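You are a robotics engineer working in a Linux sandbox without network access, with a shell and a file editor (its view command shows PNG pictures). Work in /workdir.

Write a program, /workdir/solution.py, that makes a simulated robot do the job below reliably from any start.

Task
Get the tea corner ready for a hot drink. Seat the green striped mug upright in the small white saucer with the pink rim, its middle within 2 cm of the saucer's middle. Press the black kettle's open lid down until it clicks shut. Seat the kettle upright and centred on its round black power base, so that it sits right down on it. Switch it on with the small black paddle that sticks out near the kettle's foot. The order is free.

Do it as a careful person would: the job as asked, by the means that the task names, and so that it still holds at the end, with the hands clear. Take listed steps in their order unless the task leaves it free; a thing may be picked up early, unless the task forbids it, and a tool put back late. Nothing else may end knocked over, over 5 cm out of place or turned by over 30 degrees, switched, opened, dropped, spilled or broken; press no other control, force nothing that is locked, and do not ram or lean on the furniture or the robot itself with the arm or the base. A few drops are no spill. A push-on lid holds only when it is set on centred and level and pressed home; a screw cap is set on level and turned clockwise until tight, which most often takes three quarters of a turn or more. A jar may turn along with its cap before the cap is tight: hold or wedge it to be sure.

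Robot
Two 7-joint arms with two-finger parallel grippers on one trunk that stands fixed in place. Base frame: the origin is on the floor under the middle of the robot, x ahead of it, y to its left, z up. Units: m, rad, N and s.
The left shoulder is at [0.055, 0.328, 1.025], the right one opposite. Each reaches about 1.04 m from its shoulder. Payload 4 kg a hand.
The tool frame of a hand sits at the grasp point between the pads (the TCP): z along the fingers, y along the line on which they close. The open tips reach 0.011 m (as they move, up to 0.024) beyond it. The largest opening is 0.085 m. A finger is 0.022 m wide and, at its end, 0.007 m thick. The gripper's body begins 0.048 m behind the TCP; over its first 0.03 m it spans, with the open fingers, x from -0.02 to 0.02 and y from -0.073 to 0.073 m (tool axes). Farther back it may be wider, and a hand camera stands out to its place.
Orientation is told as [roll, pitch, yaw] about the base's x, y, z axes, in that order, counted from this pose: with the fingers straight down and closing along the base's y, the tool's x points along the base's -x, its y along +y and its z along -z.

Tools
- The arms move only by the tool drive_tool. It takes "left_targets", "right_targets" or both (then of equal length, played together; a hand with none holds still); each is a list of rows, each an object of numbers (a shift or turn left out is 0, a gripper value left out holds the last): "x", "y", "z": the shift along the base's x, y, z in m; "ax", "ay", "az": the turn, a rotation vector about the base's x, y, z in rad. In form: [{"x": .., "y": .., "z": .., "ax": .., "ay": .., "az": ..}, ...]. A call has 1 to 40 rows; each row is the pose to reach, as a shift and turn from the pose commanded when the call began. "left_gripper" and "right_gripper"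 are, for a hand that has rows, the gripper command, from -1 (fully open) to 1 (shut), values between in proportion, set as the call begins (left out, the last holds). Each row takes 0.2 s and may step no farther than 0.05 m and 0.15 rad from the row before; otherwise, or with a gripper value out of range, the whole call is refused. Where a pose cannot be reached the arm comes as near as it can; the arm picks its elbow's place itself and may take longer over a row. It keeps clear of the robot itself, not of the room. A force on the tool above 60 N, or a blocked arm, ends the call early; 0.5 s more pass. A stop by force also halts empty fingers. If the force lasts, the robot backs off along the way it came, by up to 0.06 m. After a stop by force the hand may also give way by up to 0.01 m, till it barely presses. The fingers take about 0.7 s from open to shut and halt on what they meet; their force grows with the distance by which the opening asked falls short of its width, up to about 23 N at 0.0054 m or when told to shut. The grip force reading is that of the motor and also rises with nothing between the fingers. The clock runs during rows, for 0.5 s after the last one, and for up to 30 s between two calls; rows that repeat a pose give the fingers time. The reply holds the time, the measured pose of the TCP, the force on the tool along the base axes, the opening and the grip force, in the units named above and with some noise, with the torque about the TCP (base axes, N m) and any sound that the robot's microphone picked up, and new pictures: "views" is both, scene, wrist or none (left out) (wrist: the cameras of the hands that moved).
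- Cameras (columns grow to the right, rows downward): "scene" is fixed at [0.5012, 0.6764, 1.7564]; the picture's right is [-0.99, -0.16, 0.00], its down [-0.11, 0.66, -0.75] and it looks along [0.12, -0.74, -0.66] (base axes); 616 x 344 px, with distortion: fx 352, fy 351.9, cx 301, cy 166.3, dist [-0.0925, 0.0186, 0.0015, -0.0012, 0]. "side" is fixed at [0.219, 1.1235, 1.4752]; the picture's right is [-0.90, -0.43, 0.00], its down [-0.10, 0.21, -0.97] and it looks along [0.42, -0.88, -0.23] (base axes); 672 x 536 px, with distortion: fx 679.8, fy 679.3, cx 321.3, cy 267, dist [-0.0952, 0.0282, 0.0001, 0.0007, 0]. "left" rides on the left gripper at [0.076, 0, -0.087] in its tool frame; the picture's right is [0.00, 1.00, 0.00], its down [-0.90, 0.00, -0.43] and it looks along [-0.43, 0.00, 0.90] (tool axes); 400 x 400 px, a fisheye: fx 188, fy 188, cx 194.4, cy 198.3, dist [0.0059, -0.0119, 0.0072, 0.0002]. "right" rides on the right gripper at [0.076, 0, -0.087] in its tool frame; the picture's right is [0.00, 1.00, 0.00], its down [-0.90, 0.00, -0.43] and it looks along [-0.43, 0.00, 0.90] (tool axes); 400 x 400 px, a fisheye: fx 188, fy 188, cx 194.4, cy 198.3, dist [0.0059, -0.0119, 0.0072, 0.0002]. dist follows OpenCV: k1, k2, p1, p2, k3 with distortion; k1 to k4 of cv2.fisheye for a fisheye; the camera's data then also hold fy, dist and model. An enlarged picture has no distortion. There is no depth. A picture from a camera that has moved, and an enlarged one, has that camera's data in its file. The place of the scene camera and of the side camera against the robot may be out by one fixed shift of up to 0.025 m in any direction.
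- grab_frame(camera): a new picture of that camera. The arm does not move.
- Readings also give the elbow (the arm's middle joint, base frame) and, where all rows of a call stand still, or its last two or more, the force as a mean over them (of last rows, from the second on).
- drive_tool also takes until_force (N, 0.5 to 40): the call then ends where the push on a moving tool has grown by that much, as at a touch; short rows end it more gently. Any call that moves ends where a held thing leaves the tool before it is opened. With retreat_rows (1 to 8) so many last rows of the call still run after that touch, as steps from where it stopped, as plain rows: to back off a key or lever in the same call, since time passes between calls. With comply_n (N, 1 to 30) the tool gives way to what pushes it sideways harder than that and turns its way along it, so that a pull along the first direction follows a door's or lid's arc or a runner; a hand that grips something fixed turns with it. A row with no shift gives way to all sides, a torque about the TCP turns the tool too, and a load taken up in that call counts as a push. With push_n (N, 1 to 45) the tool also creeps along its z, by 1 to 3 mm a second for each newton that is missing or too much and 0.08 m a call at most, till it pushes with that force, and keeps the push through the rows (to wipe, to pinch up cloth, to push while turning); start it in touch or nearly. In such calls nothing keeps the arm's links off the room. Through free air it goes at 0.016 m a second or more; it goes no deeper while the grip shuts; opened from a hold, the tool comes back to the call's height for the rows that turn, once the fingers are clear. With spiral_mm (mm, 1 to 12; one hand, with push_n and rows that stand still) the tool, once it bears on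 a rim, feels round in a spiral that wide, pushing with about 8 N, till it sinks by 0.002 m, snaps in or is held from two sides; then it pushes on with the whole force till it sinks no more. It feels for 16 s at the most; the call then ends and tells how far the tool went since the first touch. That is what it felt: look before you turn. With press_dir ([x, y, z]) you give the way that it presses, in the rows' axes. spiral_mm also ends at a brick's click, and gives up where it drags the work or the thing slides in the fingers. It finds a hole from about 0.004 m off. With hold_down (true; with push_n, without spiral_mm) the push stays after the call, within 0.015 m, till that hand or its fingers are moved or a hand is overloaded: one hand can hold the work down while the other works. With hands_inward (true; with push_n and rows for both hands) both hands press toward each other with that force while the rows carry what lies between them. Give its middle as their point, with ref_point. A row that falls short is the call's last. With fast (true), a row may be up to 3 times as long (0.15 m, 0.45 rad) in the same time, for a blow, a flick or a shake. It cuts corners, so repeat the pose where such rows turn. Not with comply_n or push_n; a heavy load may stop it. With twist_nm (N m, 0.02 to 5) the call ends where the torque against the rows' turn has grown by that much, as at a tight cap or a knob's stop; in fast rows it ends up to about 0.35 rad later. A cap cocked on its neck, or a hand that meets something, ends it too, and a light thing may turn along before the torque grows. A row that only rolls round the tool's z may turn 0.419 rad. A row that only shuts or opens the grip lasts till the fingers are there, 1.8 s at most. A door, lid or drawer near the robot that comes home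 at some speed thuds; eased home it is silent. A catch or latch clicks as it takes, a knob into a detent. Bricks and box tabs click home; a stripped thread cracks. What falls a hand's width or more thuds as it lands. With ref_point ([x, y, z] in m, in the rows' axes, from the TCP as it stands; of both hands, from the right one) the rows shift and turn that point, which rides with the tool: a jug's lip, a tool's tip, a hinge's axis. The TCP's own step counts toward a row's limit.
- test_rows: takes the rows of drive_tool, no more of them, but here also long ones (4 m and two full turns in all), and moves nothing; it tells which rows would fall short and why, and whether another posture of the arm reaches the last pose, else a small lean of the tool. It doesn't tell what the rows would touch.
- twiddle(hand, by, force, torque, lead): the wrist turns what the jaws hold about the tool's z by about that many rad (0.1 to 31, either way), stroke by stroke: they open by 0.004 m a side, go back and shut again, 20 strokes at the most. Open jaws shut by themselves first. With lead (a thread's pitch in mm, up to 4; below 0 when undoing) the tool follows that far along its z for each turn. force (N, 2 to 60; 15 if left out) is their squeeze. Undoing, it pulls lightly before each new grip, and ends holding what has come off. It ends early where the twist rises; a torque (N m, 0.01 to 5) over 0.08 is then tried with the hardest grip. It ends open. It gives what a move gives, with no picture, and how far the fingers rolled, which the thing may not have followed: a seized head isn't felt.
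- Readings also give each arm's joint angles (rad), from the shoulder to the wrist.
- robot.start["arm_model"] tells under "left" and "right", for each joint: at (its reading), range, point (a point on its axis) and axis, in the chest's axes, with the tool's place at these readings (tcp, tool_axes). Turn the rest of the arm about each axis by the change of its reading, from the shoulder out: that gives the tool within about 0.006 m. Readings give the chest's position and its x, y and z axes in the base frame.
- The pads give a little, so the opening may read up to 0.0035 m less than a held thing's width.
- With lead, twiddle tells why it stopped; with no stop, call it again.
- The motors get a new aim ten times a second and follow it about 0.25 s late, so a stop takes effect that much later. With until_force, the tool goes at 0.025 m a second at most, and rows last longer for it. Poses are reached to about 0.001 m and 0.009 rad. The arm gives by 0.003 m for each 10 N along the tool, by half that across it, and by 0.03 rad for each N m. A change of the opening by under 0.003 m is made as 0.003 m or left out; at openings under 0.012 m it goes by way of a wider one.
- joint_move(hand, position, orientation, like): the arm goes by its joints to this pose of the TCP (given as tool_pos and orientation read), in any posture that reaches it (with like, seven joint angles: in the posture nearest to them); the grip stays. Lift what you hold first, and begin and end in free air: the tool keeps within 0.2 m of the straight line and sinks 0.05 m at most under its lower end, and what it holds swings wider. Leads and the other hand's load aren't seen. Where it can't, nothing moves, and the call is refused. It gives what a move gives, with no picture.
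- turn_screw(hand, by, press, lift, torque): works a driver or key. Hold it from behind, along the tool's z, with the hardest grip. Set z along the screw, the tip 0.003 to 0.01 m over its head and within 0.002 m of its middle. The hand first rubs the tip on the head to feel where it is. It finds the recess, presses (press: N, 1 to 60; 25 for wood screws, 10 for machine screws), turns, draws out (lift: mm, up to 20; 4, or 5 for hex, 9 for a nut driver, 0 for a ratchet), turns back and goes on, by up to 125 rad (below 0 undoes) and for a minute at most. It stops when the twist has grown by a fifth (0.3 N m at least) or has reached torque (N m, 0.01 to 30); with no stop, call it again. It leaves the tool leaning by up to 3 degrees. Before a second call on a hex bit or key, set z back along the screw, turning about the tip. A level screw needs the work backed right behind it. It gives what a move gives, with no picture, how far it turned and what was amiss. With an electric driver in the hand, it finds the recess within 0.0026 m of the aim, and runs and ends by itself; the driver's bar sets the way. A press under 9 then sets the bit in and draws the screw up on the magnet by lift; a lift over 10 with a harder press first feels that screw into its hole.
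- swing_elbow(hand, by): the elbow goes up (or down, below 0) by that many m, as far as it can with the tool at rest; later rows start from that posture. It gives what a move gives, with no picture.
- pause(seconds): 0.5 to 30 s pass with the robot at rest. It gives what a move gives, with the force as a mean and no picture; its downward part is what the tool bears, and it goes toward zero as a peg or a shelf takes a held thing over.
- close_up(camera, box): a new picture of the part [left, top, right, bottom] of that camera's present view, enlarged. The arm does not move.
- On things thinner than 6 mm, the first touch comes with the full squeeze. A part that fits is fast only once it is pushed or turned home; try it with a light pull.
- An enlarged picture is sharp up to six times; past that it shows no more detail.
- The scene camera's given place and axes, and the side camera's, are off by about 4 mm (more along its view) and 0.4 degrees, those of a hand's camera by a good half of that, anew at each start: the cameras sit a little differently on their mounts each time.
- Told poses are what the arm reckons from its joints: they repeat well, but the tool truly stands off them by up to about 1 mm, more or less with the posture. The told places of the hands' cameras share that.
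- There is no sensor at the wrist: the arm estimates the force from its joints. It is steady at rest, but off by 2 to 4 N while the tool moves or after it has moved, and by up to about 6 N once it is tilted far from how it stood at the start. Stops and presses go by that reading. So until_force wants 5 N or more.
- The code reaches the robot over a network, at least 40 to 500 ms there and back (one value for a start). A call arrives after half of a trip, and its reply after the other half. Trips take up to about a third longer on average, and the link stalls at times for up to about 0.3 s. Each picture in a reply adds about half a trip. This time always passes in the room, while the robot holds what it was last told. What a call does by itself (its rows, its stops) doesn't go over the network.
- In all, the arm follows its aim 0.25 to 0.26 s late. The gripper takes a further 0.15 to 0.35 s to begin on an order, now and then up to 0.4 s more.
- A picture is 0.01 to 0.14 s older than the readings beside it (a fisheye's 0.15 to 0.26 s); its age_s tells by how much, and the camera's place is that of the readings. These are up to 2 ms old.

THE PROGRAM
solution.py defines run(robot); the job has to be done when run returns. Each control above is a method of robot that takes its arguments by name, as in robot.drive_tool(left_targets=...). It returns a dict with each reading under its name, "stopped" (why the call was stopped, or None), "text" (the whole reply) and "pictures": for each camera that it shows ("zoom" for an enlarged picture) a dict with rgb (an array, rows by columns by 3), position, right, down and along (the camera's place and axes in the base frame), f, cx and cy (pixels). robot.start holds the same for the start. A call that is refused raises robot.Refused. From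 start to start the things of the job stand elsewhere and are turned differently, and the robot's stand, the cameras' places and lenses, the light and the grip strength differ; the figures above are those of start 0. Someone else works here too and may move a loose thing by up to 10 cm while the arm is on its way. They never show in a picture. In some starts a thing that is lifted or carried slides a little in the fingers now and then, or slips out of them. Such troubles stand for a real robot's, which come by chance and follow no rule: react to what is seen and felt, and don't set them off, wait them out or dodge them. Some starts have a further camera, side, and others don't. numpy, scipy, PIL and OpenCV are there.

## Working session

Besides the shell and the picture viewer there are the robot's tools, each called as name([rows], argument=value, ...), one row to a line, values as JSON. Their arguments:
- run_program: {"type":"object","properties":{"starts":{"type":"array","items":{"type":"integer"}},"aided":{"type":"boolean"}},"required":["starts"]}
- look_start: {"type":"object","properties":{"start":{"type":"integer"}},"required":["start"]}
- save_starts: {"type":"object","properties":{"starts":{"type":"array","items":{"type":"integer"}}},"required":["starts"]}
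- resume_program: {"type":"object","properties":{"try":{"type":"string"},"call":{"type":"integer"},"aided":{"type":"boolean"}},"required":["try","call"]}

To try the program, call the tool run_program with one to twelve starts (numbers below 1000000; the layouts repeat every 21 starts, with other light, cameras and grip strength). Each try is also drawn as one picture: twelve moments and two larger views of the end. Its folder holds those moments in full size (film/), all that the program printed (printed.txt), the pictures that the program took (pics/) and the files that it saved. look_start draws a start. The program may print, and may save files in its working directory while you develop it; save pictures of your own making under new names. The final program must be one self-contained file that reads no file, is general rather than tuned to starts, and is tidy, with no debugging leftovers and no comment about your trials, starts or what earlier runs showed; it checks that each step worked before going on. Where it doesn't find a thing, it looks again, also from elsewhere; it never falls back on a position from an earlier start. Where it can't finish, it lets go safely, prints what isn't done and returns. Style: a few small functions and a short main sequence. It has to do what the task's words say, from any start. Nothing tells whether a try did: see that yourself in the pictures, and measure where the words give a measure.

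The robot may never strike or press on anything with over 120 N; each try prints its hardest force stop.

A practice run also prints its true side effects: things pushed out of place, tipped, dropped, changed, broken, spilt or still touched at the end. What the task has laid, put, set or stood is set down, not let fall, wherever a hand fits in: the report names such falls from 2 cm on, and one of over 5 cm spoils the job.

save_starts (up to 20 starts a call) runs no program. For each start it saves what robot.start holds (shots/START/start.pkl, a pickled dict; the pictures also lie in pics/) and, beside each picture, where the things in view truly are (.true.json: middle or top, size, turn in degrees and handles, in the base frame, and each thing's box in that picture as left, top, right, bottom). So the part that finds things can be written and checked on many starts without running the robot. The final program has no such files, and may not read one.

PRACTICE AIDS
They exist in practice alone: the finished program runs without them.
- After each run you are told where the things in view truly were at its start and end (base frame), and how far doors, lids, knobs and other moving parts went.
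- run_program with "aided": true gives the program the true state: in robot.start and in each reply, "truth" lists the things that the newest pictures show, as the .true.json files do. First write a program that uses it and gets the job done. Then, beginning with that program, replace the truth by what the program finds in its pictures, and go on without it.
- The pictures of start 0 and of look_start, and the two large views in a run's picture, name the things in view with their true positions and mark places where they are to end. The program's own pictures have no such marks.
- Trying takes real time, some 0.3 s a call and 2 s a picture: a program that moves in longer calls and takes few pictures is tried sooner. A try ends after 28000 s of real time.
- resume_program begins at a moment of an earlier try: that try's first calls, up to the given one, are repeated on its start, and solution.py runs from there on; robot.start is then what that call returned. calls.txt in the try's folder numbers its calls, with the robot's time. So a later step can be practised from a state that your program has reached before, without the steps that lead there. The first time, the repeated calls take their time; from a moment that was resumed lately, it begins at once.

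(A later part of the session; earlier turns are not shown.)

```bash
cd /workdir && cat p_job.py
```

```text
# ---------------------------------------------------------------- keeping track of the things

class Thing:
    """A thing's shape, a match that nothing else gives, the seat that it belongs on, and where it is thought to be."""

    def __init__(self, shape, unmistakable, seat=None, seat_height=0.0):
        self.shape, self.unmistakable, self.seat, self.seat_height = shape, unmistakable, seat, seat_height
        self.partner, self.pose = seat, None
        if seat:
            seat.partner = self

    def near_seat(self, pose, distance):
        return self.seat and self.seat.pose and apart(pose, self.seat.pose) < distance

    def standing(self, pose):
        """The thing as it would stand at the pose: on the counter or on its seat."""
        return upright(pose, self.seat_height if self.near_seat(pose, 0.06) else 0, yaw(pose))


class Corner:
    """The two hands, the four things, and how the steps have gone."""

    def __init__(self, robot):
        self.left, self.right = self.hands = Hand(robot, "left"), Hand(robot, "right")
        self.base, self.saucer = Thing(BASE, 0.55), Thing(SAUCER, 0.39)
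        self.kettle, self.mug = Thing(OPEN_KETTLE, 0.39, self.base, 0.016), Thing(MUG, 0.55, self.saucer, 0.007)
        self.tries, self.done, self.detour = Counter(), set(), []

    def look(self, thing, pose=None):
        """Both hands' views, enlarged around the pose if there is one, and without the thing's partner."""
        partner = thing.partner
        cover = (partner.shape, partner.pose) if partner.pose and partner.shape.cone else None
        return [hand.look(thing.shape, pose, cover) for hand in self.hands]

    def guesses(self, thing, anywhere):
        """Where the thing may be: at its last place, else around that or anywhere on the counter."""
        regions = [(np.array([0.7, y, COUNTER]), (0.25, 0.17)) for y in (0.45, 0.15, -0.15, -0.45) if anywhere]
        if thing.pose:
            regions.append((thing.standing(thing.pose).pos, (0.12, 0.12)))
            yield thing.pose
        views = self.look(thing)
        found = [locate(thing.shape, views, *region) for region in regions]
        found.sort(key=lambda pose: -match(thing.shape, views, pose))
        yield from [pose for rank, pose in enumerate(found) if all(apart(pose, p) > 0.03 for p in found[:rank])][:3]

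    def spot(self, thing, needed=GLIMPSED, anywhere=False):
        """Look closely at each guess, and keep the best. Tells whether the thing showed as well as needed."""
        best = needed
        for guess in self.guesses(thing, anywhere):
            views = self.look(thing, guess)
            pose = locate(thing.shape, views, thing.standing(guess).pos, (0.03, 0.03), count=2000)
            if thing.near_seat(pose, 0.17):
                pose = tipped(thing.shape, views, pose)
            quality = match(thing.shape, views, pose)
            if quality > best:
                thing.pose, best = pose, quality
            if quality > SURELY_SEEN:
                break
        return best > needed

    def find(self, thing):
        """Look for the thing around its last place, else all over the counter, from one lookout after another."""
        if thing.pose and self.spot(thing, SEEN):
            return
        self.clear_hands()
        lookouts = [(self.left, 0.18), (self.right, -0.18), (self.left, 0.42), (self.right, -0.42)]
        while not self.spot(thing, max(thing.unmistakable, SEEN if lookouts else 0), anywhere=True):
            if not lookouts:
                raise Trouble(f"the {thing.shape.name} can't be found")
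            self.clear_hands()
            hand, y = lookouts.pop(0)
            hand.travel(Pose(np.array([0.5, y, COUNTER + 0.36]), facing(0, rad(42))))

    def has_moved(self, seat):
        """Whether a seat that should be covered surely shows elsewhere. If not, it keeps its place."""
        before = seat.pose
        self.spot(seat, seat.unmistakable)
        if apart(before, seat.pose) < 0.025:
            seat.pose = before
        return seat.pose is not before

    def find_with_seat(self, thing):
        self.find(thing)
        if not thing.near_seat(thing.pose, 0.1) or self.has_moved(thing.seat):
            self.find(thing.seat)

    def check_seated(self, thing, play, slant):
        """Look whether the thing stands upright in the middle of its seat."""
        self.find_with_seat(thing)
        if apart(thing.pose, thing.seat.pose) / play + lean(thing.pose) / slant > 1:
            raise Trouble(f"the {thing.shape.name} does not stand in the middle of the {thing.seat.shape.name}")

    def still_at(self, thing, pose):
        return self.spot(thing) and apart(pose, thing.pose) < 0.02 and abs(wrap(yaw(pose) - yaw(thing.pose))) < rad(15)

    def approach(self, thing, plan, gap, bend=1):
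        """Bring a hand close to its pose of work at the thing, planning anew whenever that stands otherwise."""
        for _ in range(4):
            planned = thing.standing(thing.pose)
            hand, work = plan(planned)
            (self.left if hand is self.right else self.right).go_home()
            hand.travel(backed(riding(work, planned, thing.pose), 0.1), bend, gap)
            if self.still_at(thing, planned):
                hand.reach(backed(riding(work, planned, thing.pose), 0.06), step=0.01, until_force=10)
                if self.still_at(thing, planned):
                    return hand, riding(work, planned, thing.pose)
            hand.move(backed(hand.pose, 0.05))
            self.find(thing)
        raise Trouble(f"the {thing.shape.name} does not stay in its place")

    def clear_hands(self):
        """Set down what is held, and take both hands home."""
        for hand in self.hands:
            if hand.holding:
                if hand.gap > 0.012:
                    hand.move(raised(hand.pose, -0.06), step=0.003, until_force=7)
                hand.let_go()
            elif hand.pose.pos[2] < COUNTER + 0.17:
                hand.move(backed(hand.pose, 0.1), step=0.02)
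        for hand in self.hands:
            hand.go_home()


def easiest_way(hands, point, azimuth, leeway, tilt):
    """The hand and pose that reach a point with little strain, pointing within leeway of the azimuth."""
    ways = [(hand, off, Pose(point, facing(azimuth + off, tilt)))
            for hand in hands for off in np.linspace(-leeway, leeway, 7)]
    hand, _, pose = min(ways, key=lambda way: way[0].strain(way[2]) + 0.3 * (way[1] / leeway) ** 2)
    return hand, pose


def carry(hand, thing, goal):
    """Bring the held thing to the goal, straight up first if it hangs lower than that."""
    rise = goal.pos[2] - thing.pose.pos[2]
    if rise > 0.005 and apart(thing.pose, goal) > 0.01:
        carry(hand, thing, raised(thing.pose, rise))
    way = [riding(hand.pose, thing.pose, between(thing.pose, goal, share)) for share in np.linspace(0.2, 1, 5)]
    hand.reach(*way, step=0.016, spin=0.05)
    thing.pose = goal
    if hand.gap < hand.narrowest:
        raise Trouble(f"the {thing.shape.name} slipped")


def short_of(start, goal, distance):
    """The pose on the way from start to goal that has so far still to go."""
    return between(start, goal, max(0, 1 - distance / (apart(start, goal) + 1e-6)))


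# ---------------------------------------------------------------- handling the kettle
# The fingers come from the side, rolled so that one wedges the handle from within, a little higher,
# and the other from without: the full kettle then can't swing forward between them.
# They are shut only part of the way, so that they can't twist the handle out of the wedge.

WEDGE = rad(33)
KETTLE_CARRIED, KETTLE_LOW = 0.042, 0.029


def easiest_facing(hand, grip, kettle, base):
    """The least strain with which the gripped kettle stands on the base, paddle toward the robot, and its angle."""
    return min((hand.strain(riding(grip, kettle, upright(base, 0, rad(angle))), -1) + awkward, rad(angle))
               for angle, awkward in ((160, 0), (145, 1), (230, 0), (245, 1)))


def handle_grip(hand, kettle, base):
    """The grip on the handle that is easiest both where the kettle stands and on the base."""
    def grips():
        for side in (1, -1):
            for skew in rad([0, 15, 30]):
                rot = facing(yaw(kettle) - side * (np.pi / 2 + skew), rad(12)) @ turn([0, 0, -side * WEDGE])
                grip = Pose(place(kettle, GRIP), rot)
                yield max(hand.strain(grip, -1), easiest_facing(hand, grip, kettle, base)[0]) + 12 * skew, grip

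    return min(grips(), key=lambda way: way[0])[1]


def see_held_kettle(corner, hand):
    """Look how the kettle hangs in the hand."""
    kettle = corner.kettle
    views, guess = corner.look(kettle, kettle.pose), Pose(hand.pose.pos - kettle.pose.rot @ GRIP, kettle.pose.rot)
    kettle.pose = fit(KETTLE, views, guess, [0.004, 0.01, 0.04, 0.03, 0.15, 0.08], GRIP, 3000, trust=0.1)


def detour_for_cord(corner):
    """If the cord rises taut over the base: places beside the base by which the kettle's foot nudges it off."""
    views = [hand.look(TAUT_CORD, None, None) for hand in corner.hands]
    cord = fit(TAUT_CORD, views, upright(corner.base.pose, 0, 0), [0.04, 0.04, 0.02, 0, 0.1, np.pi / 2],
               TAUT_CORD.middle * UP, 20000)
    if match(TAUT_CORD, views, cord) < 0.42:
        return []
    to_socket, to_robot = level(yaw(cord)), level(yaw(cord) + np.sign(yaw(cord)) * np.pi / 2)
    return [along * to_socket + across * to_robot
            for along, across in ((0.03, 0.11), (0.03, 0.06), (0.03, 0.02), (0.005, 0), (0, 0))]


def bring_over_base(corner, hand, angle):
    """Carry the kettle till it hangs just over the base, with the other hand looking on from the side.

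    Near the base it goes in short stretches, so that a kettle that slides down can't push the base far.
    """
    def beside_base(offset, height):
        return upright(Pose(base.pose.pos + offset, base.pose.rot), height, angle)

    kettle, base = corner.kettle, corner.base
    entry = beside_base(corner.detour[0] if corner.detour else 0, KETTLE_CARRIED)
    for to_go in np.linspace(0.175, 0, 6):
        see_held_kettle(corner, hand)
        carry(hand, kettle, short_of(kettle.pose, entry, to_go))
    corner.left.travel(Pose(base.pose.pos + 0.3 * level(rad(110)) + 0.22 * UP, facing(rad(-70), rad(18))))
    for offset in corner.detour:
        see_held_kettle(corner, hand)
        corner.spot(base, SEEN)
        carry(hand, kettle, beside_base(offset, KETTLE_LOW + 0.002))
    for _ in range(7):
        see_held_kettle(corner, hand)
        if not corner.spot(base, SEEN):
            carry(hand, kettle, upright(kettle.pose, 0.11, angle))
        elif apart(kettle.pose, base.pose) > 0.02 or lean(kettle.pose) > rad(6):
            carry(hand, kettle, upright(base.pose, KETTLE_CARRIED, angle))
        elif apart(kettle.pose, base.pose) > 0.004 or kettle.pose.pos[2] > COUNTER + KETTLE_LOW + 0.007:
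            carry(hand, kettle, upright(base.pose, KETTLE_LOW, angle))
        else:
            carry(hand, kettle, between(kettle.pose, upright(base.pose, KETTLE_LOW, angle), 0.5))
            return
    raise Trouble("the kettle could not be centred over the base")


# ---------------------------------------------------------------- handling the mug

MUG_WAIST, MUG_CARRIED = 0.068, 0.036


def mug_grip(corner, mug):
    """A grip near the handle's line; on every other try slantwise, from the free side where the saucer is."""
    azimuth, leeway = yaw(mug) + (np.pi if abs(yaw(mug)) > np.pi / 2 else 0), rad(40)
    if corner.tries[seat_mug] % 2 == 0 and not corner.mug.near_seat(mug, 0.06):
        from_saucer = wrap(heading(mug.pos - corner.saucer.pose.pos) - azimuth)
        azimuth, leeway = azimuth + np.clip(from_saucer, -leeway, leeway), rad(3)
    return easiest_way([corner.left], mug.pos + MUG_WAIST * UP, azimuth, leeway, rad(50))


def see_held_mug(mug, hand, origin):
    """Look into the held mug. If it has slid down, take it clear of the saucer, where it can be gripped anew."""
    mug.pose = fit(HELD_MUG, [hand.look(HELD_MUG, None, None)], mug.pose, [0.012, 0.012, 0.045, 0, 0, 0], count=3000)
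    if hand.pose.pos[2] - mug.pose.pos[2] > MUG_WAIST + 0.015:
        if mug.near_seat(mug.pose, 0.08):
            carry(hand, mug, upright(short_of(origin, mug.seat.pose, 0.12), MUG_CARRIED, yaw(mug.pose)))
        raise Trouble("the mug slid down in the fingers")


def bring_over_saucer(corner, hand):
    """Carry the mug till it hangs over the saucer, with the hand turned so that it has the saucer in sight."""
    mug, saucer, origin = corner.mug, corner.saucer, corner.mug.pose
    azimuth = np.clip(heading(saucer.pose.pos - mug.pose.pos) + rad(45), rad(-80), rad(-35))
    angle = yaw(mug.pose) + azimuth - heading(hand.pose.rot[:, 2])
    for _ in range(3):
        see_held_mug(mug, hand, origin)
        carry(hand, mug, upright(short_of(mug.pose, saucer.pose, 0.14), MUG_CARRIED, angle))
        corner.spot(saucer, SEEN)
        for to_go in (0.09, 0.06, 0.03, 0, 0):
            see_held_mug(mug, hand, origin)
            carry(hand, mug, upright(short_of(mug.pose, saucer.pose, to_go), MUG_CARRIED, angle))
        if not corner.has_moved(saucer):
            return
    raise Trouble("the mug could not be centred over the saucer")


# ---------------------------------------------------------------- the steps

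def shut_lid(corner):
    """Press the kettle's lid shut"""
    def behind_lid(pose):
        return easiest_way(corner.hands, place(pose, [0.12, 0, 0.26]), yaw(pose) + np.pi, rad(50), rad(45))

    kettle = corner.kettle
    corner.find(kettle)
    hand, work = corner.approach(kettle, behind_lid, gap=0)
    knob = [on_lid(KNOB + 0.025 * UP, LID_OPEN)] + [on_lid(KNOB, angle) for angle in rad([82, 65, 45, 25, 12, 5])]
    behind, *sweep = (tip_at(place(kettle.pose, point), work.rot) for point in knob)
    hand.reach(behind, step=0.02)
    kettle.shape = KETTLE
    hand.move(*sweep, step=0.008, until_force=15)
    clicked = hand.clicks or hand.press(depth=0.035, most=46)
    hand.move(backed(raised(hand.pose, 0.03), 0.06))
    if not clicked:
        raise Trouble("the lid did not click")


def seat_kettle(corner):
    """Seat the kettle on its base"""
    kettle, base, hand = corner.kettle, corner.base, corner.right
    corner.find_with_seat(kettle)
    corner.detour = corner.detour or detour_for_cord(corner)
    _, grip = corner.approach(kettle, lambda pose: (hand, handle_grip(hand, pose, base.pose)), gap=0.062, bend=-1)
    hand.reach(grip, step=0.008, until_force=10)
    empty = hand.push
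    hand.grasp(0.032, 0.05, shut_to=0.03)
    _, angle = easiest_facing(hand, grip, kettle.pose, base.pose)
    carry(hand, kettle, upright(kettle.pose, KETTLE_CARRIED, yaw(kettle.pose)))
    if empty - hand.push < 4:
        raise Trouble("the kettle did not come up")
    bring_over_base(corner, hand, angle)
    hand.move(raised(hand.pose, -0.03), step=0.002, until_force=10)
    hand.let_go()
    corner.check_seated(kettle, play=0.0095, slant=rad(4))


def seat_mug(corner):
    """Seat the mug in the saucer"""
    mug = corner.mug
    corner.find_with_seat(mug)
    hand, grip = corner.approach(mug, lambda pose: mug_grip(corner, pose), gap=WIDE)
    hand.reach(grip, step=0.008, until_force=8)
    hand.grasp(0.066, 0.083)
    carry(hand, mug, upright(mug.pose, MUG_CARRIED, yaw(mug.pose)))
    bring_over_saucer(corner, hand)
    hand.move(raised(hand.pose, -0.045), step=0.003, until_force=6)
    hand.let_go()
    corner.check_seated(mug, play=0.015, slant=rad(20))


def switch_on(corner):
    """Switch the kettle on"""
    def over_paddle(pose):
        point = place(pose, PADDLE @ [0.109, 0, 0.036])
        hand, way = easiest_way(corner.hands, point, heading(pose.pos - point), rad(45), rad(50))
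        return hand, tip_at(*way)

    kettle = corner.kettle
    if seat_kettle not in corner.done:
        raise Trouble("the kettle is not on its base")
    hand, work = corner.approach(kettle, over_paddle, gap=0)
    hand.reach(work, step=0.015)
    if not (kettle.near_seat(kettle.pose, 0.02) and hand.press(depth=0.03, most=22)):
        corner.done.remove(seat_kettle)
        raise Trouble("the paddle did not stay down, so the kettle is to be seated anew")


STEPS = shut_lid, seat_kettle, seat_mug, switch_on
MOST_TRIES = 5


def attempt(step, corner, robot):
    """Try a step, and leave the hands empty and at home."""
    corner.tries[step] += 1
    try:
        step(corner)
        corner.done.add(step)
    except (Trouble, robot.Refused) as trouble:
        print(f"{step.__doc__}: {trouble}.")
    corner.clear_hands()


def run(robot):
    corner = Corner(robot)
    corner.clear_hands()
    while pending := [step for step in STEPS if step not in corner.done and corner.tries[step] < MOST_TRIES]:
        attempt(pending[0], corner, robot)
    undone = [step.__doc__ for step in STEPS if step not in corner.done]
    print("Not done: " + "; ".join(undone) + "." if undone else "The tea corner is ready.")
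```

```bash
cd /workdir && cmp solution.py runs/043_start163/solution.py && echo same; cat p_head.py p_vision.py
```

```text
same
"""Get the tea corner ready: shut the kettle, seat it, switch it on, and put the mug in its saucer."""
from collections import Counter, namedtuple
from contextlib import suppress

import cv2
import numpy as np
from scipy.ndimage import map_coordinates
from scipy.optimize import least_squares
from scipy.spatial.transform import Rotation

rad = np.radians
UP = np.array([0.0, 0.0, 1.0])
COUNTER = 0.945
RANDOM = np.random.default_rng(0)

Pose = namedtuple("Pose", "pos rot")


class Trouble(Exception):
    """A step could not be carried out."""


# ---------------------------------------------------------------- geometry

def level(angle):
    return np.stack([np.cos(angle), np.sin(angle), np.zeros_like(angle)], -1)


def heading(vector):
    return np.arctan2(vector[..., 1], vector[..., 0])


def wrap(angle):
    return (angle + np.pi) % (2 * np.pi) - np.pi


def turn(vector):
    return Rotation.from_rotvec(vector).as_matrix()


def turn_between(start, end):
    return Rotation.from_matrix(end @ start.T).as_rotvec()


def facing(azimuth, tilt):
    """Tool axes with the fingers pointing along azimuth, tilted down, and the camera on top."""
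    z = level(azimuth) * np.cos(tilt) - UP * np.sin(tilt)
    x = level(azimuth) * np.sin(tilt) + UP * np.cos(tilt)
    return np.c_[x, np.cross(z, x), z]


def place(pose, point):
    return pose.pos + pose.rot @ point


def between(start, end, share):
    return Pose(start.pos + share * (end.pos - start.pos), turn(share * turn_between(start.rot, end.rot)) @ start.rot)


def riding(pose, start, end):
    """Where the pose gets to as it rides along with something that goes from start to end."""
    swing = end.rot @ start.rot.T
    return Pose(end.pos + swing @ (pose.pos - start.pos), swing @ pose.rot)


def upright(pose, height, angle):
    """Above the pose at a height over the counter, and turned to the angle."""
    return Pose(np.r_[pose.pos[:2], COUNTER + height], turn(UP * angle))


def yaw(pose):
    return heading(pose.rot[:, 0])


def lean(pose):
    return np.arccos(min(pose.rot[2, 2], 1.0))


def apart(a, b):
    return np.linalg.norm((a.pos - b.pos)[:2])


# ---------------------------------------------------------------- shapes of the things
# Each thing's frame has its origin under the middle of its foot, and x toward its handle.
# An edge is a row of: point, tangent, outward hint, radius, and how deep the thing is behind it.

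def edges(corners, radius=None, spacing=0.012):
    """The two sides of a rod along the corners or, without a radius, the border of a plate."""
    corners = np.asarray(corners, float)
    run = np.r_[0, np.cumsum(np.linalg.norm(np.diff(corners, axis=0), axis=1))]
    marks = np.linspace(0, run[-1], round(run[-1] / spacing) + 1)
    path = np.array([np.interp(marks, run, axis) for axis in corners.T]).T
    points, tangents = (path[1:] + path[:-1]) / 2, np.diff(path, axis=0) / marks[1]
    ones = np.ones((len(points), 1))
    if radius is None:
        return np.c_[points, tangents, points - points.mean(0), 0 * ones, ones]
    return np.vstack([np.c_[points, way * tangents, 0 * points, radius * ones, radius * ones] for way in (1, -1)])


def ring(radius, height):
    return radius * level(np.linspace(0, 2 * np.pi, 49)) + height * UP


def cone_edges(eyes, r0, z0, r1, z1, count=14):
    """The outline of an upright, cut-off cone, as seen from each of the eyes."""
    slope = (r1 - r0) / (z1 - z0)
    front, eye_height = heading(eyes)[:, None], eyes[:, 2:]
    half = np.arccos(np.clip((r0 + slope * (eye_height - z0)) / np.hypot(eyes[:, :1], eyes[:, 1:2]), -1, 1))
    arc = np.linspace(-0.95, 0.95, count)
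    rise = np.linspace(0.04, 0.96, int((z1 - z0) / 0.01))
    top = np.where(eye_height > z1, front + np.pi + arc * (np.pi - half), front + arc * half)
    out = level(np.hstack([front + arc * half, top, front - half + 0 * rise, front + half + 0 * rise]))
    share = np.r_[0 * arc, 0 * arc + 1, rise, rise][:, None]
    points = out * (r0 + share * (r1 - r0)) + UP * (z0 + share * (z1 - z0))
    tangents = np.where(share % 1 == 0, np.cross(UP, out) * np.where(share, 1, half[..., None] / 2), UP + slope * out)
    ones = np.ones_like(points[..., :1])
    return np.concatenate([points, tangents, points - UP * (z0 + z1) / 2, 0 * ones, ones], -1)


def behind_cone(points, rays, r0, z0, r1, z1):
    """Which points are hidden by an upright cone, given the rays from the eye to them."""
    rays = rays / np.linalg.norm(rays[..., :2], axis=-1, keepdims=True)
    past_axis = (points * rays)[..., :2].sum(-1)
    chord = min(r0, r1) ** 2 - (points[..., :2] ** 2).sum(-1) + past_axis ** 2
    past_wall = past_axis - np.sqrt(np.abs(chord))
    return (chord > 0) & (past_wall > 0.015) & (points[..., 2] - past_wall * rays[..., 2] < z1)


def on_lid(points, opening):
    """Points of the shut lid, swung open about its hinge."""
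    return HINGE + (np.asarray(points) - HINGE) @ turn([0, opening, 0]).T


Shape = namedtuple("Shape", "name cue cone edges middle size")

HINGE = np.array([0.059, 0, 0.209])
LID_OPEN = rad(82)
KNOB = np.array([-0.012, 0, 0.239])
GRIP = np.array([0.115, 0, 0.125])
PADDLE = turn(UP * rad(-60))

HANDLE = edges([[0.071, 0, 0.1885], [0.0925, 0, 0.189], [0.105, 0, 0.182], [0.1105, 0, 0.173], [0.1125, 0, 0.162],
                [0.1185, 0, 0.075], [0.1155, 0, 0.062], [0.1045, 0, 0.0505], [0.081, 0, 0.043]], 0.0098)
SWITCH = edges(np.array([[0.097, -0.013, 0.022], [0.1225, -0.013, 0.022], [0.1225, 0.013, 0.022],
                         [0.097, 0.013, 0.022]]) @ PADDLE.T, spacing=0.004)
LID = edges(on_lid(np.maximum(ring(0.058, 0.209), [-0.041, -1, 0]), LID_OPEN))

OPEN_KETTLE = Shape("kettle", "dark", (0.0735, 0.011, 0.056, 0.206), np.r_[HANDLE, SWITCH, LID], 0.16, 0.2)
KETTLE = Shape("kettle", "dark", (0.0735, 0.011, 0.0555, 0.211), np.r_[HANDLE, SWITCH], 0.11, 0.18)
BASE = Shape("power base", "dark", (0.085, 0.001, 0.085, 0.026), np.zeros((0, 11)), 0.01, 0.12)
TAUT_CORD = Shape("cord", "dark", None, edges([[0.09, 0, 0.107], [0.46, 0, 0.28]], 0.003), 0.065, 0.4)
MUG = Shape("mug", "green", (0.032, 0.011, 0.041, 0.096),
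            np.r_[edges(ring(0.039, 0.094), 0.0015),
                  edges([[0.045, 0, 0.082], [0.066, 0, 0.083], [0.075, 0, 0.068], [0.068, 0, 0.042],
                         [0.045, 0, 0.024]], 0.003, 0.008)], 0.05, 0.11)
HELD_MUG = Shape("mug", "green or dark", None, np.r_[edges(ring(0.0385, 0.094), 0.001, 0.008),
                                                       edges(ring(0.0308, 0.048), spacing=0.008)], 0.05, 0.11)
SAUCER = Shape("saucer", "pink", None, edges(ring(0.0495, 0.021), 0.001), 0.02, 0.09)


# ---------------------------------------------------------------- seeing

GLIMPSED, SEEN, SURELY_SEEN = 0.33, 0.45, 0.6
FINGER_HOLES = np.array([[0.0195, way * y, z] for way in (1, -1) for y, z in ((0.0296, -0.0579), (0.0240, -0.0645))])


def project(picture, rays):
    """Columns and rows of rays given in the camera's axes."""
    x, y, z = np.moveaxis(rays, -1, 0)
    scale = 1 / np.maximum(z, 1e-3)
    if "dist" in picture:
        aside = np.hypot(x, y) + 1e-9
        angle = np.arctan2(aside, z)
        scale = angle * np.polyval([*picture["dist"][::-1], 1], angle ** 2) / aside
    return (np.float32(picture["cx"] + picture["f"] * x * scale),
            np.float32(picture["cy"] + picture.get("fy", picture["f"]) * y * scale))


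def camera_pose(picture):
    return Pose(picture["position"], np.c_[picture["right"], picture["down"], picture["along"]])


def lens_offset(picture, tool):
    """How far a hand's camera sits off its told place (tool axes), going by the holes in the open fingers."""
    grey = cv2.GaussianBlur(picture["rgb"].mean(2), (0, 0), 1)
    holes = cv2.GaussianBlur(1 - grey / (cv2.morphologyEx(grey, cv2.MORPH_CLOSE, np.ones((9, 9))) + 1), (0, 0), 1)
    eye, axes = camera_pose(picture)
    offsets = 0.0004 * (np.indices((61, 61, 61)).reshape(3, -1).T - 30)
    columns, rows = project(picture, ((FINGER_HOLES - offsets[:, None]) @ tool.rot.T + tool.pos - eye) @ axes)
    return offsets[map_coordinates(holes, [rows, columns], order=1).prod(1).argmax()]


class View:
    """A picture of a hand's camera, without that hand's fingers and without another thing, the cover."""

    def __init__(self, picture, hand, cover=None):
        self.picture, (told, self.axes) = picture, camera_pose(picture)
        self.eye = told + hand.pose.rot @ hand.lens_offset
        rgb = picture["rgb"].astype(np.float32)
        usable = self.clear_of_fingers(hand) & (self.clear_of(*cover) if cover else True)
        grey = rgb.mean(2)
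        usual = np.percentile(grey[usable] if usable.any() else grey, 60) + 1
        green = (rgb[..., 1] - rgb[..., 0]) / (grey + 0.3 * usual)
        dark = -np.minimum(grey / usual, 1) / 0.3
        cues = {"dark": dark, "green": green / 0.07, "pink": -green / 0.04, "green or dark": green / 0.07 + dark}
        self.cues = {name: np.float32(np.where(usable, cue, np.nan)) for name, cue in cues.items()}

    def clear_of_fingers(self, hand):
        rows, columns = np.indices(self.picture["rgb"].shape[:2])
        flat = np.stack([columns - self.picture["cx"], rows - self.picture["cy"]], -1) / self.picture["f"]
        off = np.linalg.norm(flat, axis=-1) + 1e-9
        angle = off if "dist" in self.picture else np.arctan(off)
        rays = np.dstack([flat, off / np.tan(angle)]) @ self.axes.T @ hand.pose.rot
        clear = angle < 1.06
        for below_camera in (0.063, 0.076, 0.089):
            way = below_camera / np.maximum(-rays[..., 0], 1e-6)
            behind_tips, aside = 0.114 - 0.15 * hand.gap - way * rays[..., 2], abs(way * rays[..., 1]) - hand.gap / 2
            finger = (behind_tips > 0) & (aside > -0.003 - np.maximum(behind_tips - 0.035, 0) * 0.5)
            clear &= ~(finger & (aside < 0.014 + 0.9 * behind_tips) | (behind_tips > 0.06))
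        return clear

    def clear_of(self, shape, pose):
        r0, z0, r1, z1 = shape.cone
        body = np.r_[ring(r0 + 0.004, z0 - 0.005), ring(r1 + 0.004, z1)] @ pose.rot.T + pose.pos
        hull = cv2.convexHull(np.int32(project(self.picture, (body - self.eye) @ self.axes)).T.clip(-9999, 9999))
        return cv2.fillConvexPoly(np.ones(self.picture["rgb"].shape[:2], np.uint8), hull, 0) > 0

    def contrasts(self, shape, pos, rot, width):
        """For each pose and edge: how much more of the shape's cue lies inside than width (m) outside."""
        eyes = np.einsum("ni,nij->nj", self.eye - pos, rot)
        rows = np.broadcast_to(shape.edges, (len(pos), *shape.edges.shape))
        if shape.cone:
            rows = np.concatenate([cone_edges(eyes, *shape.cone), rows], 1)
        rays, radius, depth = rows[..., :3] - eyes[:, None], rows[..., 9:10], rows[..., 10:]
        normals, distance = np.cross(rows[..., 3:6], rays), np.linalg.norm(rays, axis=-1, keepdims=True)
        breadth = np.linalg.norm(normals, axis=-1, keepdims=True) + 1e-12
        normals /= breadth
        normals[(normals * rows[..., 6:9]).sum(-1) < 0] *= -1
        pixel = distance / self.picture["f"]
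        reach = np.maximum(width, 1.2 * pixel)
        blur = np.mean(reach / pixel) / 2
        cue = cv2.GaussianBlur(self.cues[shape.cue], (2 * int(blur + 1) + 1,) * 2, blur)
        to_camera = rot.swapaxes(1, 2) @ self.axes
        inside, outside = (cv2.remap(cue, *project(self.picture, (rays + shift * normals) @ to_camera),
                                     cv2.INTER_LINEAR, borderValue=np.nan)
                           for shift in (radius - np.minimum(reach, depth), radius + reach))
        hidden = (breadth < 0.35 * distance)[..., 0]
        if shape.cone:
            hidden |= behind_cone(rows[..., :3], rays, *shape.cone)
        return np.where(hidden, np.nan, np.maximum(np.tanh(inside - outside), -0.2))


def score(shape, views, near, pos, rot, width=0.002):
    """How well the outline fits at each of some poses near a place. Close views count most."""
    return sum(np.nansum(view.contrasts(shape, pos.reshape(-1, 3), rot.reshape(-1, 3, 3), width), 1)
               / np.linalg.norm(view.eye - near) ** 2 for view in views)


def match(shape, views, pose):
    """How well the outline shows at this pose, from 0 to 1."""
    seen = np.array([view.contrasts(shape, pose.pos[None], pose.rot[None], 0.004)[0] for view in views])
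    counts = np.isfinite(seen).sum(1)
    weights = counts / [np.linalg.norm(view.eye - pose.pos) ** 2 for view in views] + 1e-9
    return np.average(np.nansum(seen, 1) / np.maximum(counts, 0.6 * seen.shape[1]), weights=weights)


def fit(shape, views, guess, spread, pivot=np.zeros(3), count=1500, rounds=14, trust=0.0):
    """The pose whose outline best fits the views, within spread (3 shifts, 3 turns about pivot) of the guess.

    A pose at the end of one spread loses the share `trust` of its score.
    """
    def poses(changes):
        rot = guess.rot @ turn(changes[:, 3:])
        return guess.pos + (pivot + changes[:, :3]) @ guess.rot.T - rot @ pivot, rot

    spread = np.array(spread, float)
    changes = spread * RANDOM.uniform(-1, 1, (count, 6))
    for step in 0.75 ** np.arange(rounds):
        belief = np.exp(-trust * ((changes / (spread + 1e-9)) ** 2).sum(1))
        best = changes[np.argsort(-belief * score(shape, views, guess.pos, *poses(changes), 0.01 * step))[:15]]
        jitter = step * np.minimum(spread / 2, [0.012] * 3 + [0.06, 0.06, 0.15]) * RANDOM.normal(size=(180, 6))
        changes = np.r_[best, np.clip(np.repeat(best, 12, 0) + jitter, -spread, spread)]
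    return Pose(*(part[0] for part in poses(best)))


def locate(shape, views, near, reach, count=8000):
    """The best upright pose within reach (x and y) of a place."""
    pose = fit(shape, views, Pose(near, np.eye(3)), [*reach, 0, 0, 0, np.pi], count=count, rounds=8)
    pose = fit(shape, views, pose, [0.01, 0.01, 0, 0, 0, np.pi], rounds=6)
    return fit(shape, views, pose, [0.015, 0.015, 0, 0, 0, 0.2], count=300)


def tipped(shape, views, pose):
    """The upright pose, unless a leaning one close by fits clearly better than an error in height can explain."""
    lifted = fit(shape, views, pose, [0.015, 0.015, 0.008, 0, 0, 0.3])
    leaning = fit(shape, views, pose, [0.03, 0.03, 0.015, 0.4, 0.4, 0.3], shape.middle * UP, 6000, 16, trust=0.1)
    leans = score(shape, views, pose.pos, *leaning) > 1.12 * score(shape, views, pose.pos, *lifted)
    return leaning if leans else pose
```

```bash
cd /workdir && cat p_hand.py p_debug.py mk.sh; cat runs/043_start163/printed.txt; ls runs/043_start163
```

```text
# ---------------------------------------------------------------- moving

ROW_NAMES = "x", "y", "z", "ax", "ay", "az"
TOOL_DOWN = np.diag([-1.0, 1.0, -1.0])
FINGERTIP = np.array([-0.011, 0, 0.024])
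WIDE = 0.085
CLEAR_HEIGHT = COUNTER + 0.30


def backed(pose, distance):
    return Pose(pose.pos - distance * pose.rot[:, 2], pose.rot)


def raised(pose, distance):
    return Pose(pose.pos + distance * UP, pose.rot)


def tip_at(point, rot):
    return Pose(point - rot @ FINGERTIP, rot)


class Hand:
    def __init__(self, robot, side):
        self.robot, self.side = robot, side
        self.read(robot.start)
        model = robot.start["arm_model"][side]
        self.points = np.array(model["point"]) + robot.start["chest position"]
        self.axes, self.limits = np.array(model["axis"]), np.array(model["range"])
        self.start_joints, self.start_pose, self.shoulder = np.array(model["at"]), self.pose, self.points[1]
        self.lens = robot.start["pictures"][side]
        eye, axes = camera_pose(self.lens)
        self.mount = Pose((eye - self.pose.pos) @ self.pose.rot, self.pose.rot.T @ axes)
        self.lens_offset = lens_offset(self.lens, self.pose)
        outward = np.sign(self.shoulder[1])
        self.home = Pose(np.array([0.42, 0.45 * outward, COUNTER + 0.32]), facing(rad(-30) * outward, rad(35)))
        self.holding, self.narrowest = False, 0.0

    def read(self, reply):
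        rot = Rotation.from_euler("xyz", reply[f"{self.side}_orientation"]).as_matrix() @ TOOL_DOWN
        self.pose = Pose(np.array(reply[f"{self.side}_tool_pos"]), rot)
        self.gap, self.push = reply[f"{self.side}_finger_gap"], reply[f"{self.side}_ft_force"][2]
        self.stopped, self.clicks = reply.get("stopped"), reply.get("text", "").count("click")

    def look(self, shape, pose, cover):
        """A view from the hand, enlarged around the shape at the pose if that is in sight and not close by."""
        if pose:
            ray = (pose.pos + shape.middle * UP - place(self.pose, self.mount.pos)) @ self.pose.rot @ self.mount.rot
            distance, middle = np.linalg.norm(ray), np.array(project(self.lens, ray))
            if distance > 2 * shape.size and ray[2] > 0.55 * distance:
                half = self.lens["f"] * shape.size / distance
                box = np.r_[middle - half, middle + half].clip(0, len(self.lens["rgb"])).astype(int).tolist()
                return View(self.robot.close_up(camera=self.side, box=box)["pictures"]["zoom"], self, cover)
        return View(self.robot.grab_frame(camera=self.side)["pictures"][self.side], self, cover)

    def posture(self, pose, bend=1):
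        """Joint angles for the pose, elbow up and wrist bent down (1) or up (-1), and the strain in them."""
        def errors(joints):
            pos, rot = self.start_pose
            for point, swing in zip(self.points[::-1], turn(self.axes * (joints - self.start_joints)[:, None])[::-1]):
                pos, rot = point + swing @ (pos - point), swing @ rot
            return np.r_[100 * (pos - pose.pos), 20 * turn_between(rot, pose.rot),
                         [0.3, 0, 1, 0.7, 0.3, 0.4, 0.2] * (joints - easy)]

        easy = np.array([0, 0.4, -max(0, pose.rot[1, 2]) if bend < 0 else 0, 1.6, 0, 0.6 * bend, 0])
        low, high = self.limits.T + [[0.2], [-0.2]]
        (low if bend > 0 else high)[5] = 0
        seeds = (easy + [0, 0, 0, 0, roll, 0.4 * bend, 0] for roll in (-1.2, 1.2))
        found = min((least_squares(errors, seed, bounds=(low, high)) for seed in seeds), key=lambda found: found.cost)
        return found.x, found.cost

    def above(self, pose):
        """The pose lifted clear of everything on the counter, and drawn in a little."""
        rise = max(0, CLEAR_HEIGHT - pose.pos[2])
        return Pose(pose.pos + rise * (UP + 0.4 * level(heading(self.shoulder - pose.pos))), pose.rot)

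    def strain(self, pose, bend=1):
        return max(self.posture(p, bend)[1] for p in (pose, self.above(backed(pose, 0.1))))

    def drive(self, rows, gap=None, **options):
        """Rows of shift and turn from the pose commanded last; gap is the opening to take."""
        if gap is not None:
            options[f"{self.side}_gripper"] = float(np.clip(1 - 2 * gap / WIDE, -1, 1))
        options[f"{self.side}_targets"] = [dict(zip(ROW_NAMES, map(float, row))) for row in rows]
        self.read(self.robot.drive_tool(**options))

    def move(self, *poses, step=0.035, spin=0.1, **options):
        """Go in straight lines through the poses."""
        rows, last = [], self.pose
        for pose in poses:
            shift, swing = pose.pos - last.pos, turn_between(last.rot, pose.rot)
            count = int(max(np.linalg.norm(shift) / step, np.linalg.norm(swing) / spin)) + 1
            rows += [between(last, pose, (row + 1) / count) for row in range(count)]
            last = pose
        for first in range(0, len(rows), 40):
            self.drive([np.r_[row.pos - self.pose.pos, turn_between(self.pose.rot, row.rot)]
                        for row in rows[first:first + 40]], **options)
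            if self.stopped:
                break

    def reach(self, *poses, **options):
        """Move, and make sure that the hand got there."""
        self.move(*poses, **options)
        if self.stopped or np.linalg.norm(self.pose.pos - poses[-1].pos) > 0.012:
            raise Trouble(f"the {self.side} hand was held up ({self.stopped or 'out of reach'})")

    def travel(self, pose, bend=1, gap=None):
        """Go to the pose by way of the free air above the counter."""
        if self.pose.pos[2] < CLEAR_HEIGHT - 0.01:
            self.move(self.above(self.pose))
        high = self.above(pose)
        orientation = Rotation.from_matrix(high.rot @ TOOL_DOWN).as_euler("xyz").tolist()
        try:
            self.read(self.robot.joint_move(hand=self.side, position=high.pos.tolist(), orientation=orientation,
                                            like=self.posture(high, bend)[0].tolist()))
        except self.robot.Refused:
            self.move(high)
        self.reach(pose, gap=gap)

    def go_home(self):
        if np.linalg.norm(self.pose.pos - self.home.pos) > 0.01:
            with suppress(Trouble):
                self.travel(self.home, gap=WIDE)

    def grasp(self, narrowest, widest, shut_to=0.0):
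        self.drive([[0]] * 7, gap=shut_to)
        self.holding, self.narrowest = True, narrowest
        if not narrowest < self.gap < widest:
            raise Trouble(f"the {self.side} hand did not get a proper hold")

    def let_go(self):
        """Open a little and draw the fingers back."""
        self.drive([[0]] * 6, gap=self.gap + 0.024)
        self.holding = False
        self.move(backed(self.pose, 0.11), step=0.02)

    def press(self, depth, most):
        """Press down bit by bit till it clicks, and come up again. Tells whether it clicked and did not click back."""
        start, free, clicks, sunk = self.pose, self.push, 0, 0
        while not clicks and self.push - free < most and start.pos[2] - self.pose.pos[2] < depth and sunk < 0.08:
            self.drive([[0, 0, -0.003], [0, 0, -0.006]])
            clicks, sunk = self.clicks, sunk + 0.006
        self.drive([[0, 0, z] for z in np.linspace(-0.002, sunk + 0.01, 7)])
        return clicks == 1 and not self.clicks


# ======================= development logging only
import pickle, builtins, traceback, time
_OUT=open('log.txt','w'); _LOG=[]; _T={}; _now=[0]; _last={}
np.set_printoptions(suppress=True,linewidth=200)
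def _p(*a): builtins.print('%.0f'%_now[0],*a,file=_OUT,flush=True)
def print(*a): _p('PRINT',*a); builtins.print(*a)
def _truth(name):
    T=_T
    try:
        if name=='kettle':
            k=T['kettle']; A=[[.029,0,.1025],[.116,0,.119]]; B=[k['centre'],k['handles'][0]]
            if k['tilt']<1:
                R=turn(UP*rad(k['yaw'])); return Pose(np.array(k['centre'])-R@A[0]+.0005*UP,R)
            A=np.array(A+[[.0592,0,.209],[.0339,-.0591,.022]]); B=np.array(B+[T['kettle lid']['pivot'],T['kettle switch']['pivot']])
            R=Rotation.align_vectors(B-B.mean(0),A-A.mean(0))[0].as_matrix(); return Pose(B.mean(0)-R@A.mean(0),R)
        if name=='power base': return Pose(np.r_[T['kettle base_top']['top'][:2],COUNTER],np.eye(3))
        if name=='mug':
            m=T['green mug']; a=rad(m['yaw']); return Pose(np.array(m['centre'])-.0205*level(a)-.048*UP,turn(UP*a))
        if name=='saucer': return Pose(np.r_[T['rose saucer']['centre'][:2],COUNTER],np.eye(3))
    except KeyError: return None
def _err(shape,pose,views):
    t=_truth(shape.name); s='%s %s yaw %.0f lean %.1f M%.2f %s'%(shape.name,pose.pos.round(3),np.degrees(yaw(pose)),np.degrees(lean(pose)),_match(shape,views,pose),' '.join('%.2f%s'%(_match(shape,[v],pose),'' if 'dist' in v.picture else 'z') for v in views))
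    if t is None: return s
    s+=' ERR %s'%((pose.pos-t.pos)*1000).round(0)
    s+=(' %s'%np.degrees(turn_between(t.rot,pose.rot)).round(0) if shape.name in('kettle','mug') else '')
    return s+(' tilt %.0f'%_T['green mug']['tilt'] if shape.name=='mug' else '')
def _steps(): return '/'.join(f.name for f in traceback.extract_stack() if f.name in('shut_lid','seat_kettle','seat_mug','switch_on','check_seated','approach','find','spot','see_held_kettle','see_held_mug','inspect'))
class _Robot:
    def __init__(s,r): s._r=r; s.start=r.start; s.Refused=r.Refused; s.n=0
    def __getattr__(s,name):
        def call(**kw):
            try: r=getattr(s._r,name)(**kw)
            except s._r.Refused as e: _p('REFUSED',name,kw if name=='close_up' else '',str(e)[:300]); raise
            s.n+=1; _now[0]=r.get('t',_now[0]); _last['n']=s.n
            if r.get('truth'): _T.update({t['name']+('_top' if 'top' in t else ''):t for t in r['truth']})
            if name in('drive_tool','joint_move'):
                side=kw.get('hand') or ('left' if 'left_targets' in kw else 'right')
                other=[l[:170] for l in r['text'].split('\n') if l and not l.startswith(('left_','right_','chest','t:','right joints','left joints'))]
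                fr=[f.name for f in traceback.extract_stack() if f.name not in('call','drive','move','reach','<lambda>')][-1]
                _p('#%d'%s.n,side[0],name[0],fr,np.round(r[side+'_tool_pos'],3),'F',np.round(r[side+'_ft_force'],0),'gap %.4f'%r[side+'_finger_gap'],'q',np.round(r[side+'_joint angles'],1),other or '')
            return r
        return call
_match=match
def _wrap():
    global locate,fit,attempt,tipped
    tp=tipped
    def tipped(shape,views,pose):
        p=tp(shape,views,pose)
        if p is not pose: _p('  V LEANS','#%d'%_last['n'],_err(shape,p,views))
        return p
    lo,f0,at,lk,cs=locate,fit,attempt,Corner.look,Corner.check_seated
    def look(s,thing,pose=None):
        views=lk(s,thing,pose); g=thing.partner if not thing.seat else None
        _LOG.append(dict(tag=_steps(),name=thing.shape.name,open=thing.shape is OPEN_KETTLE,at=pose and tuple(pose),pics=[v.picture for v in views],hands=[(tuple(h.pose),h.gap) for h in s.hands],
                         cover=tuple(g.pose) if g and g.pose else None,offsets=_last['off'],truth=dict(_T),n=_last['n'],t=_now[0]))
        return views
    hl=Hand.look
    def hlook(h,shape,pose,cover):
        v=hl(h,shape,pose,cover)
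        if shape is HELD_MUG: _LOG.append(dict(tag=_steps(),name='mug',open=False,at=None,pics=[v.picture],hands=[(tuple(h.pose),h.gap)],cover=None,offsets=_last['off'],truth=dict(_T),n=_last['n'],t=_now[0]))
        return v
    Hand.look=hlook
    def locate(shape,views,near,reach,**k):
        p=lo(shape,views,near,reach,**k); _p('  V',_steps().split('/',1)[-1].replace('/spot','').replace('/inspect',''),'wide' if reach[0]>.1 else 'near','#%d'%_last['n'],_err(shape,p,views)); return p
    def fit(shape,views,guess,spread,*a,**k):
        p=f0(shape,views,guess,spread,*a,**k)
        if 'held' in _steps(): _p('  V held','#%d'%_last['n'],_err(shape,p,views),'BASE',{k:v for k,v in _T.get('kettle base_top',{}).items() if k in('top','yaw')} if shape is KETTLE else '')
        if shape is TAUT_CORD: _p('  V CORD',_err(shape,p,views))
        return p
    def check_seated(c,thing,*a,**k):
        try: cs(c,thing,*a,**k)
        finally:
            t,u=_truth(thing.shape.name),_truth(thing.seat.shape.name)
            _p('  SEATED',thing.shape.name,'off %.1f lean %.1f'%(1000*apart(thing.pose,thing.seat.pose),np.degrees(lean(thing.pose))),'TRUE off %.1f z %.1f lean %.1f'%(1000*apart(t,u),1000*(t.pos[2]-COUNTER),np.degrees(lean(t))) if t and u else '')
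    def attempt(step,*a,**k):
        _p('STEP',step.__name__); return at(step,*a,**k)
    ci=Corner.__init__
    def init(c,robot):
        ci(c,robot); _last['off']={h.side:h.lens_offset for h in c.hands}; _p('OFFSETS',[(h.lens_offset*1000).round(1) for h in c.hands])
    Corner.look,Corner.check_seated,Corner.__init__=look,check_seated,init
_wrap(); _run=run
def run(robot):
    if robot.start.get('truth'): _T.update({t['name']+('_top' if 'top' in t else ''):t for t in robot.start['truth']})
    try: _run(_Robot(robot))
    finally: pickle.dump(_LOG,open('log.pkl','wb'))
cd /workdir; cat p_head.py p_vision.py p_hand.py p_job.py > final.py
if [ "$1" = final ]; then cp final.py solution.py; else cat final.py p_debug.py > solution.py; fi
python3 -c "import ast;ast.parse(open('/workdir/solution.py').read())"; wc -l final.py
Seat the kettle on its base: the kettle could not be centred over the base.
The tea corner is ready.
calls.txt
film
film.png
pics
printed.txt
solution.py
```

```bash
cd /workdir && sh mk.sh && cat lg.sh sm.sh
```

```text
803 final.py
# usage: lg.sh run from to
awk -v a=$2 -v b=$3 '$1>=a && $1<=b' runs/$1/log.txt | sed 's/check_seated\///g; s/the commanded pose.*//; s/the force on the tool changed by as much as was asked/FORCE/' | cut -c1-220
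# usage: sm.sh 018
for d in runs/$1*; do echo "== $d"; grep "SEATED\|PRINT\|LEANS\|REFUSED\|out of reach\|thud\|blocked\|left the" $d/log.txt | grep -v "corner is ready" | sed 's/ q \[[^]]*\] / /' | cut -c1-${2:-150}; done
```

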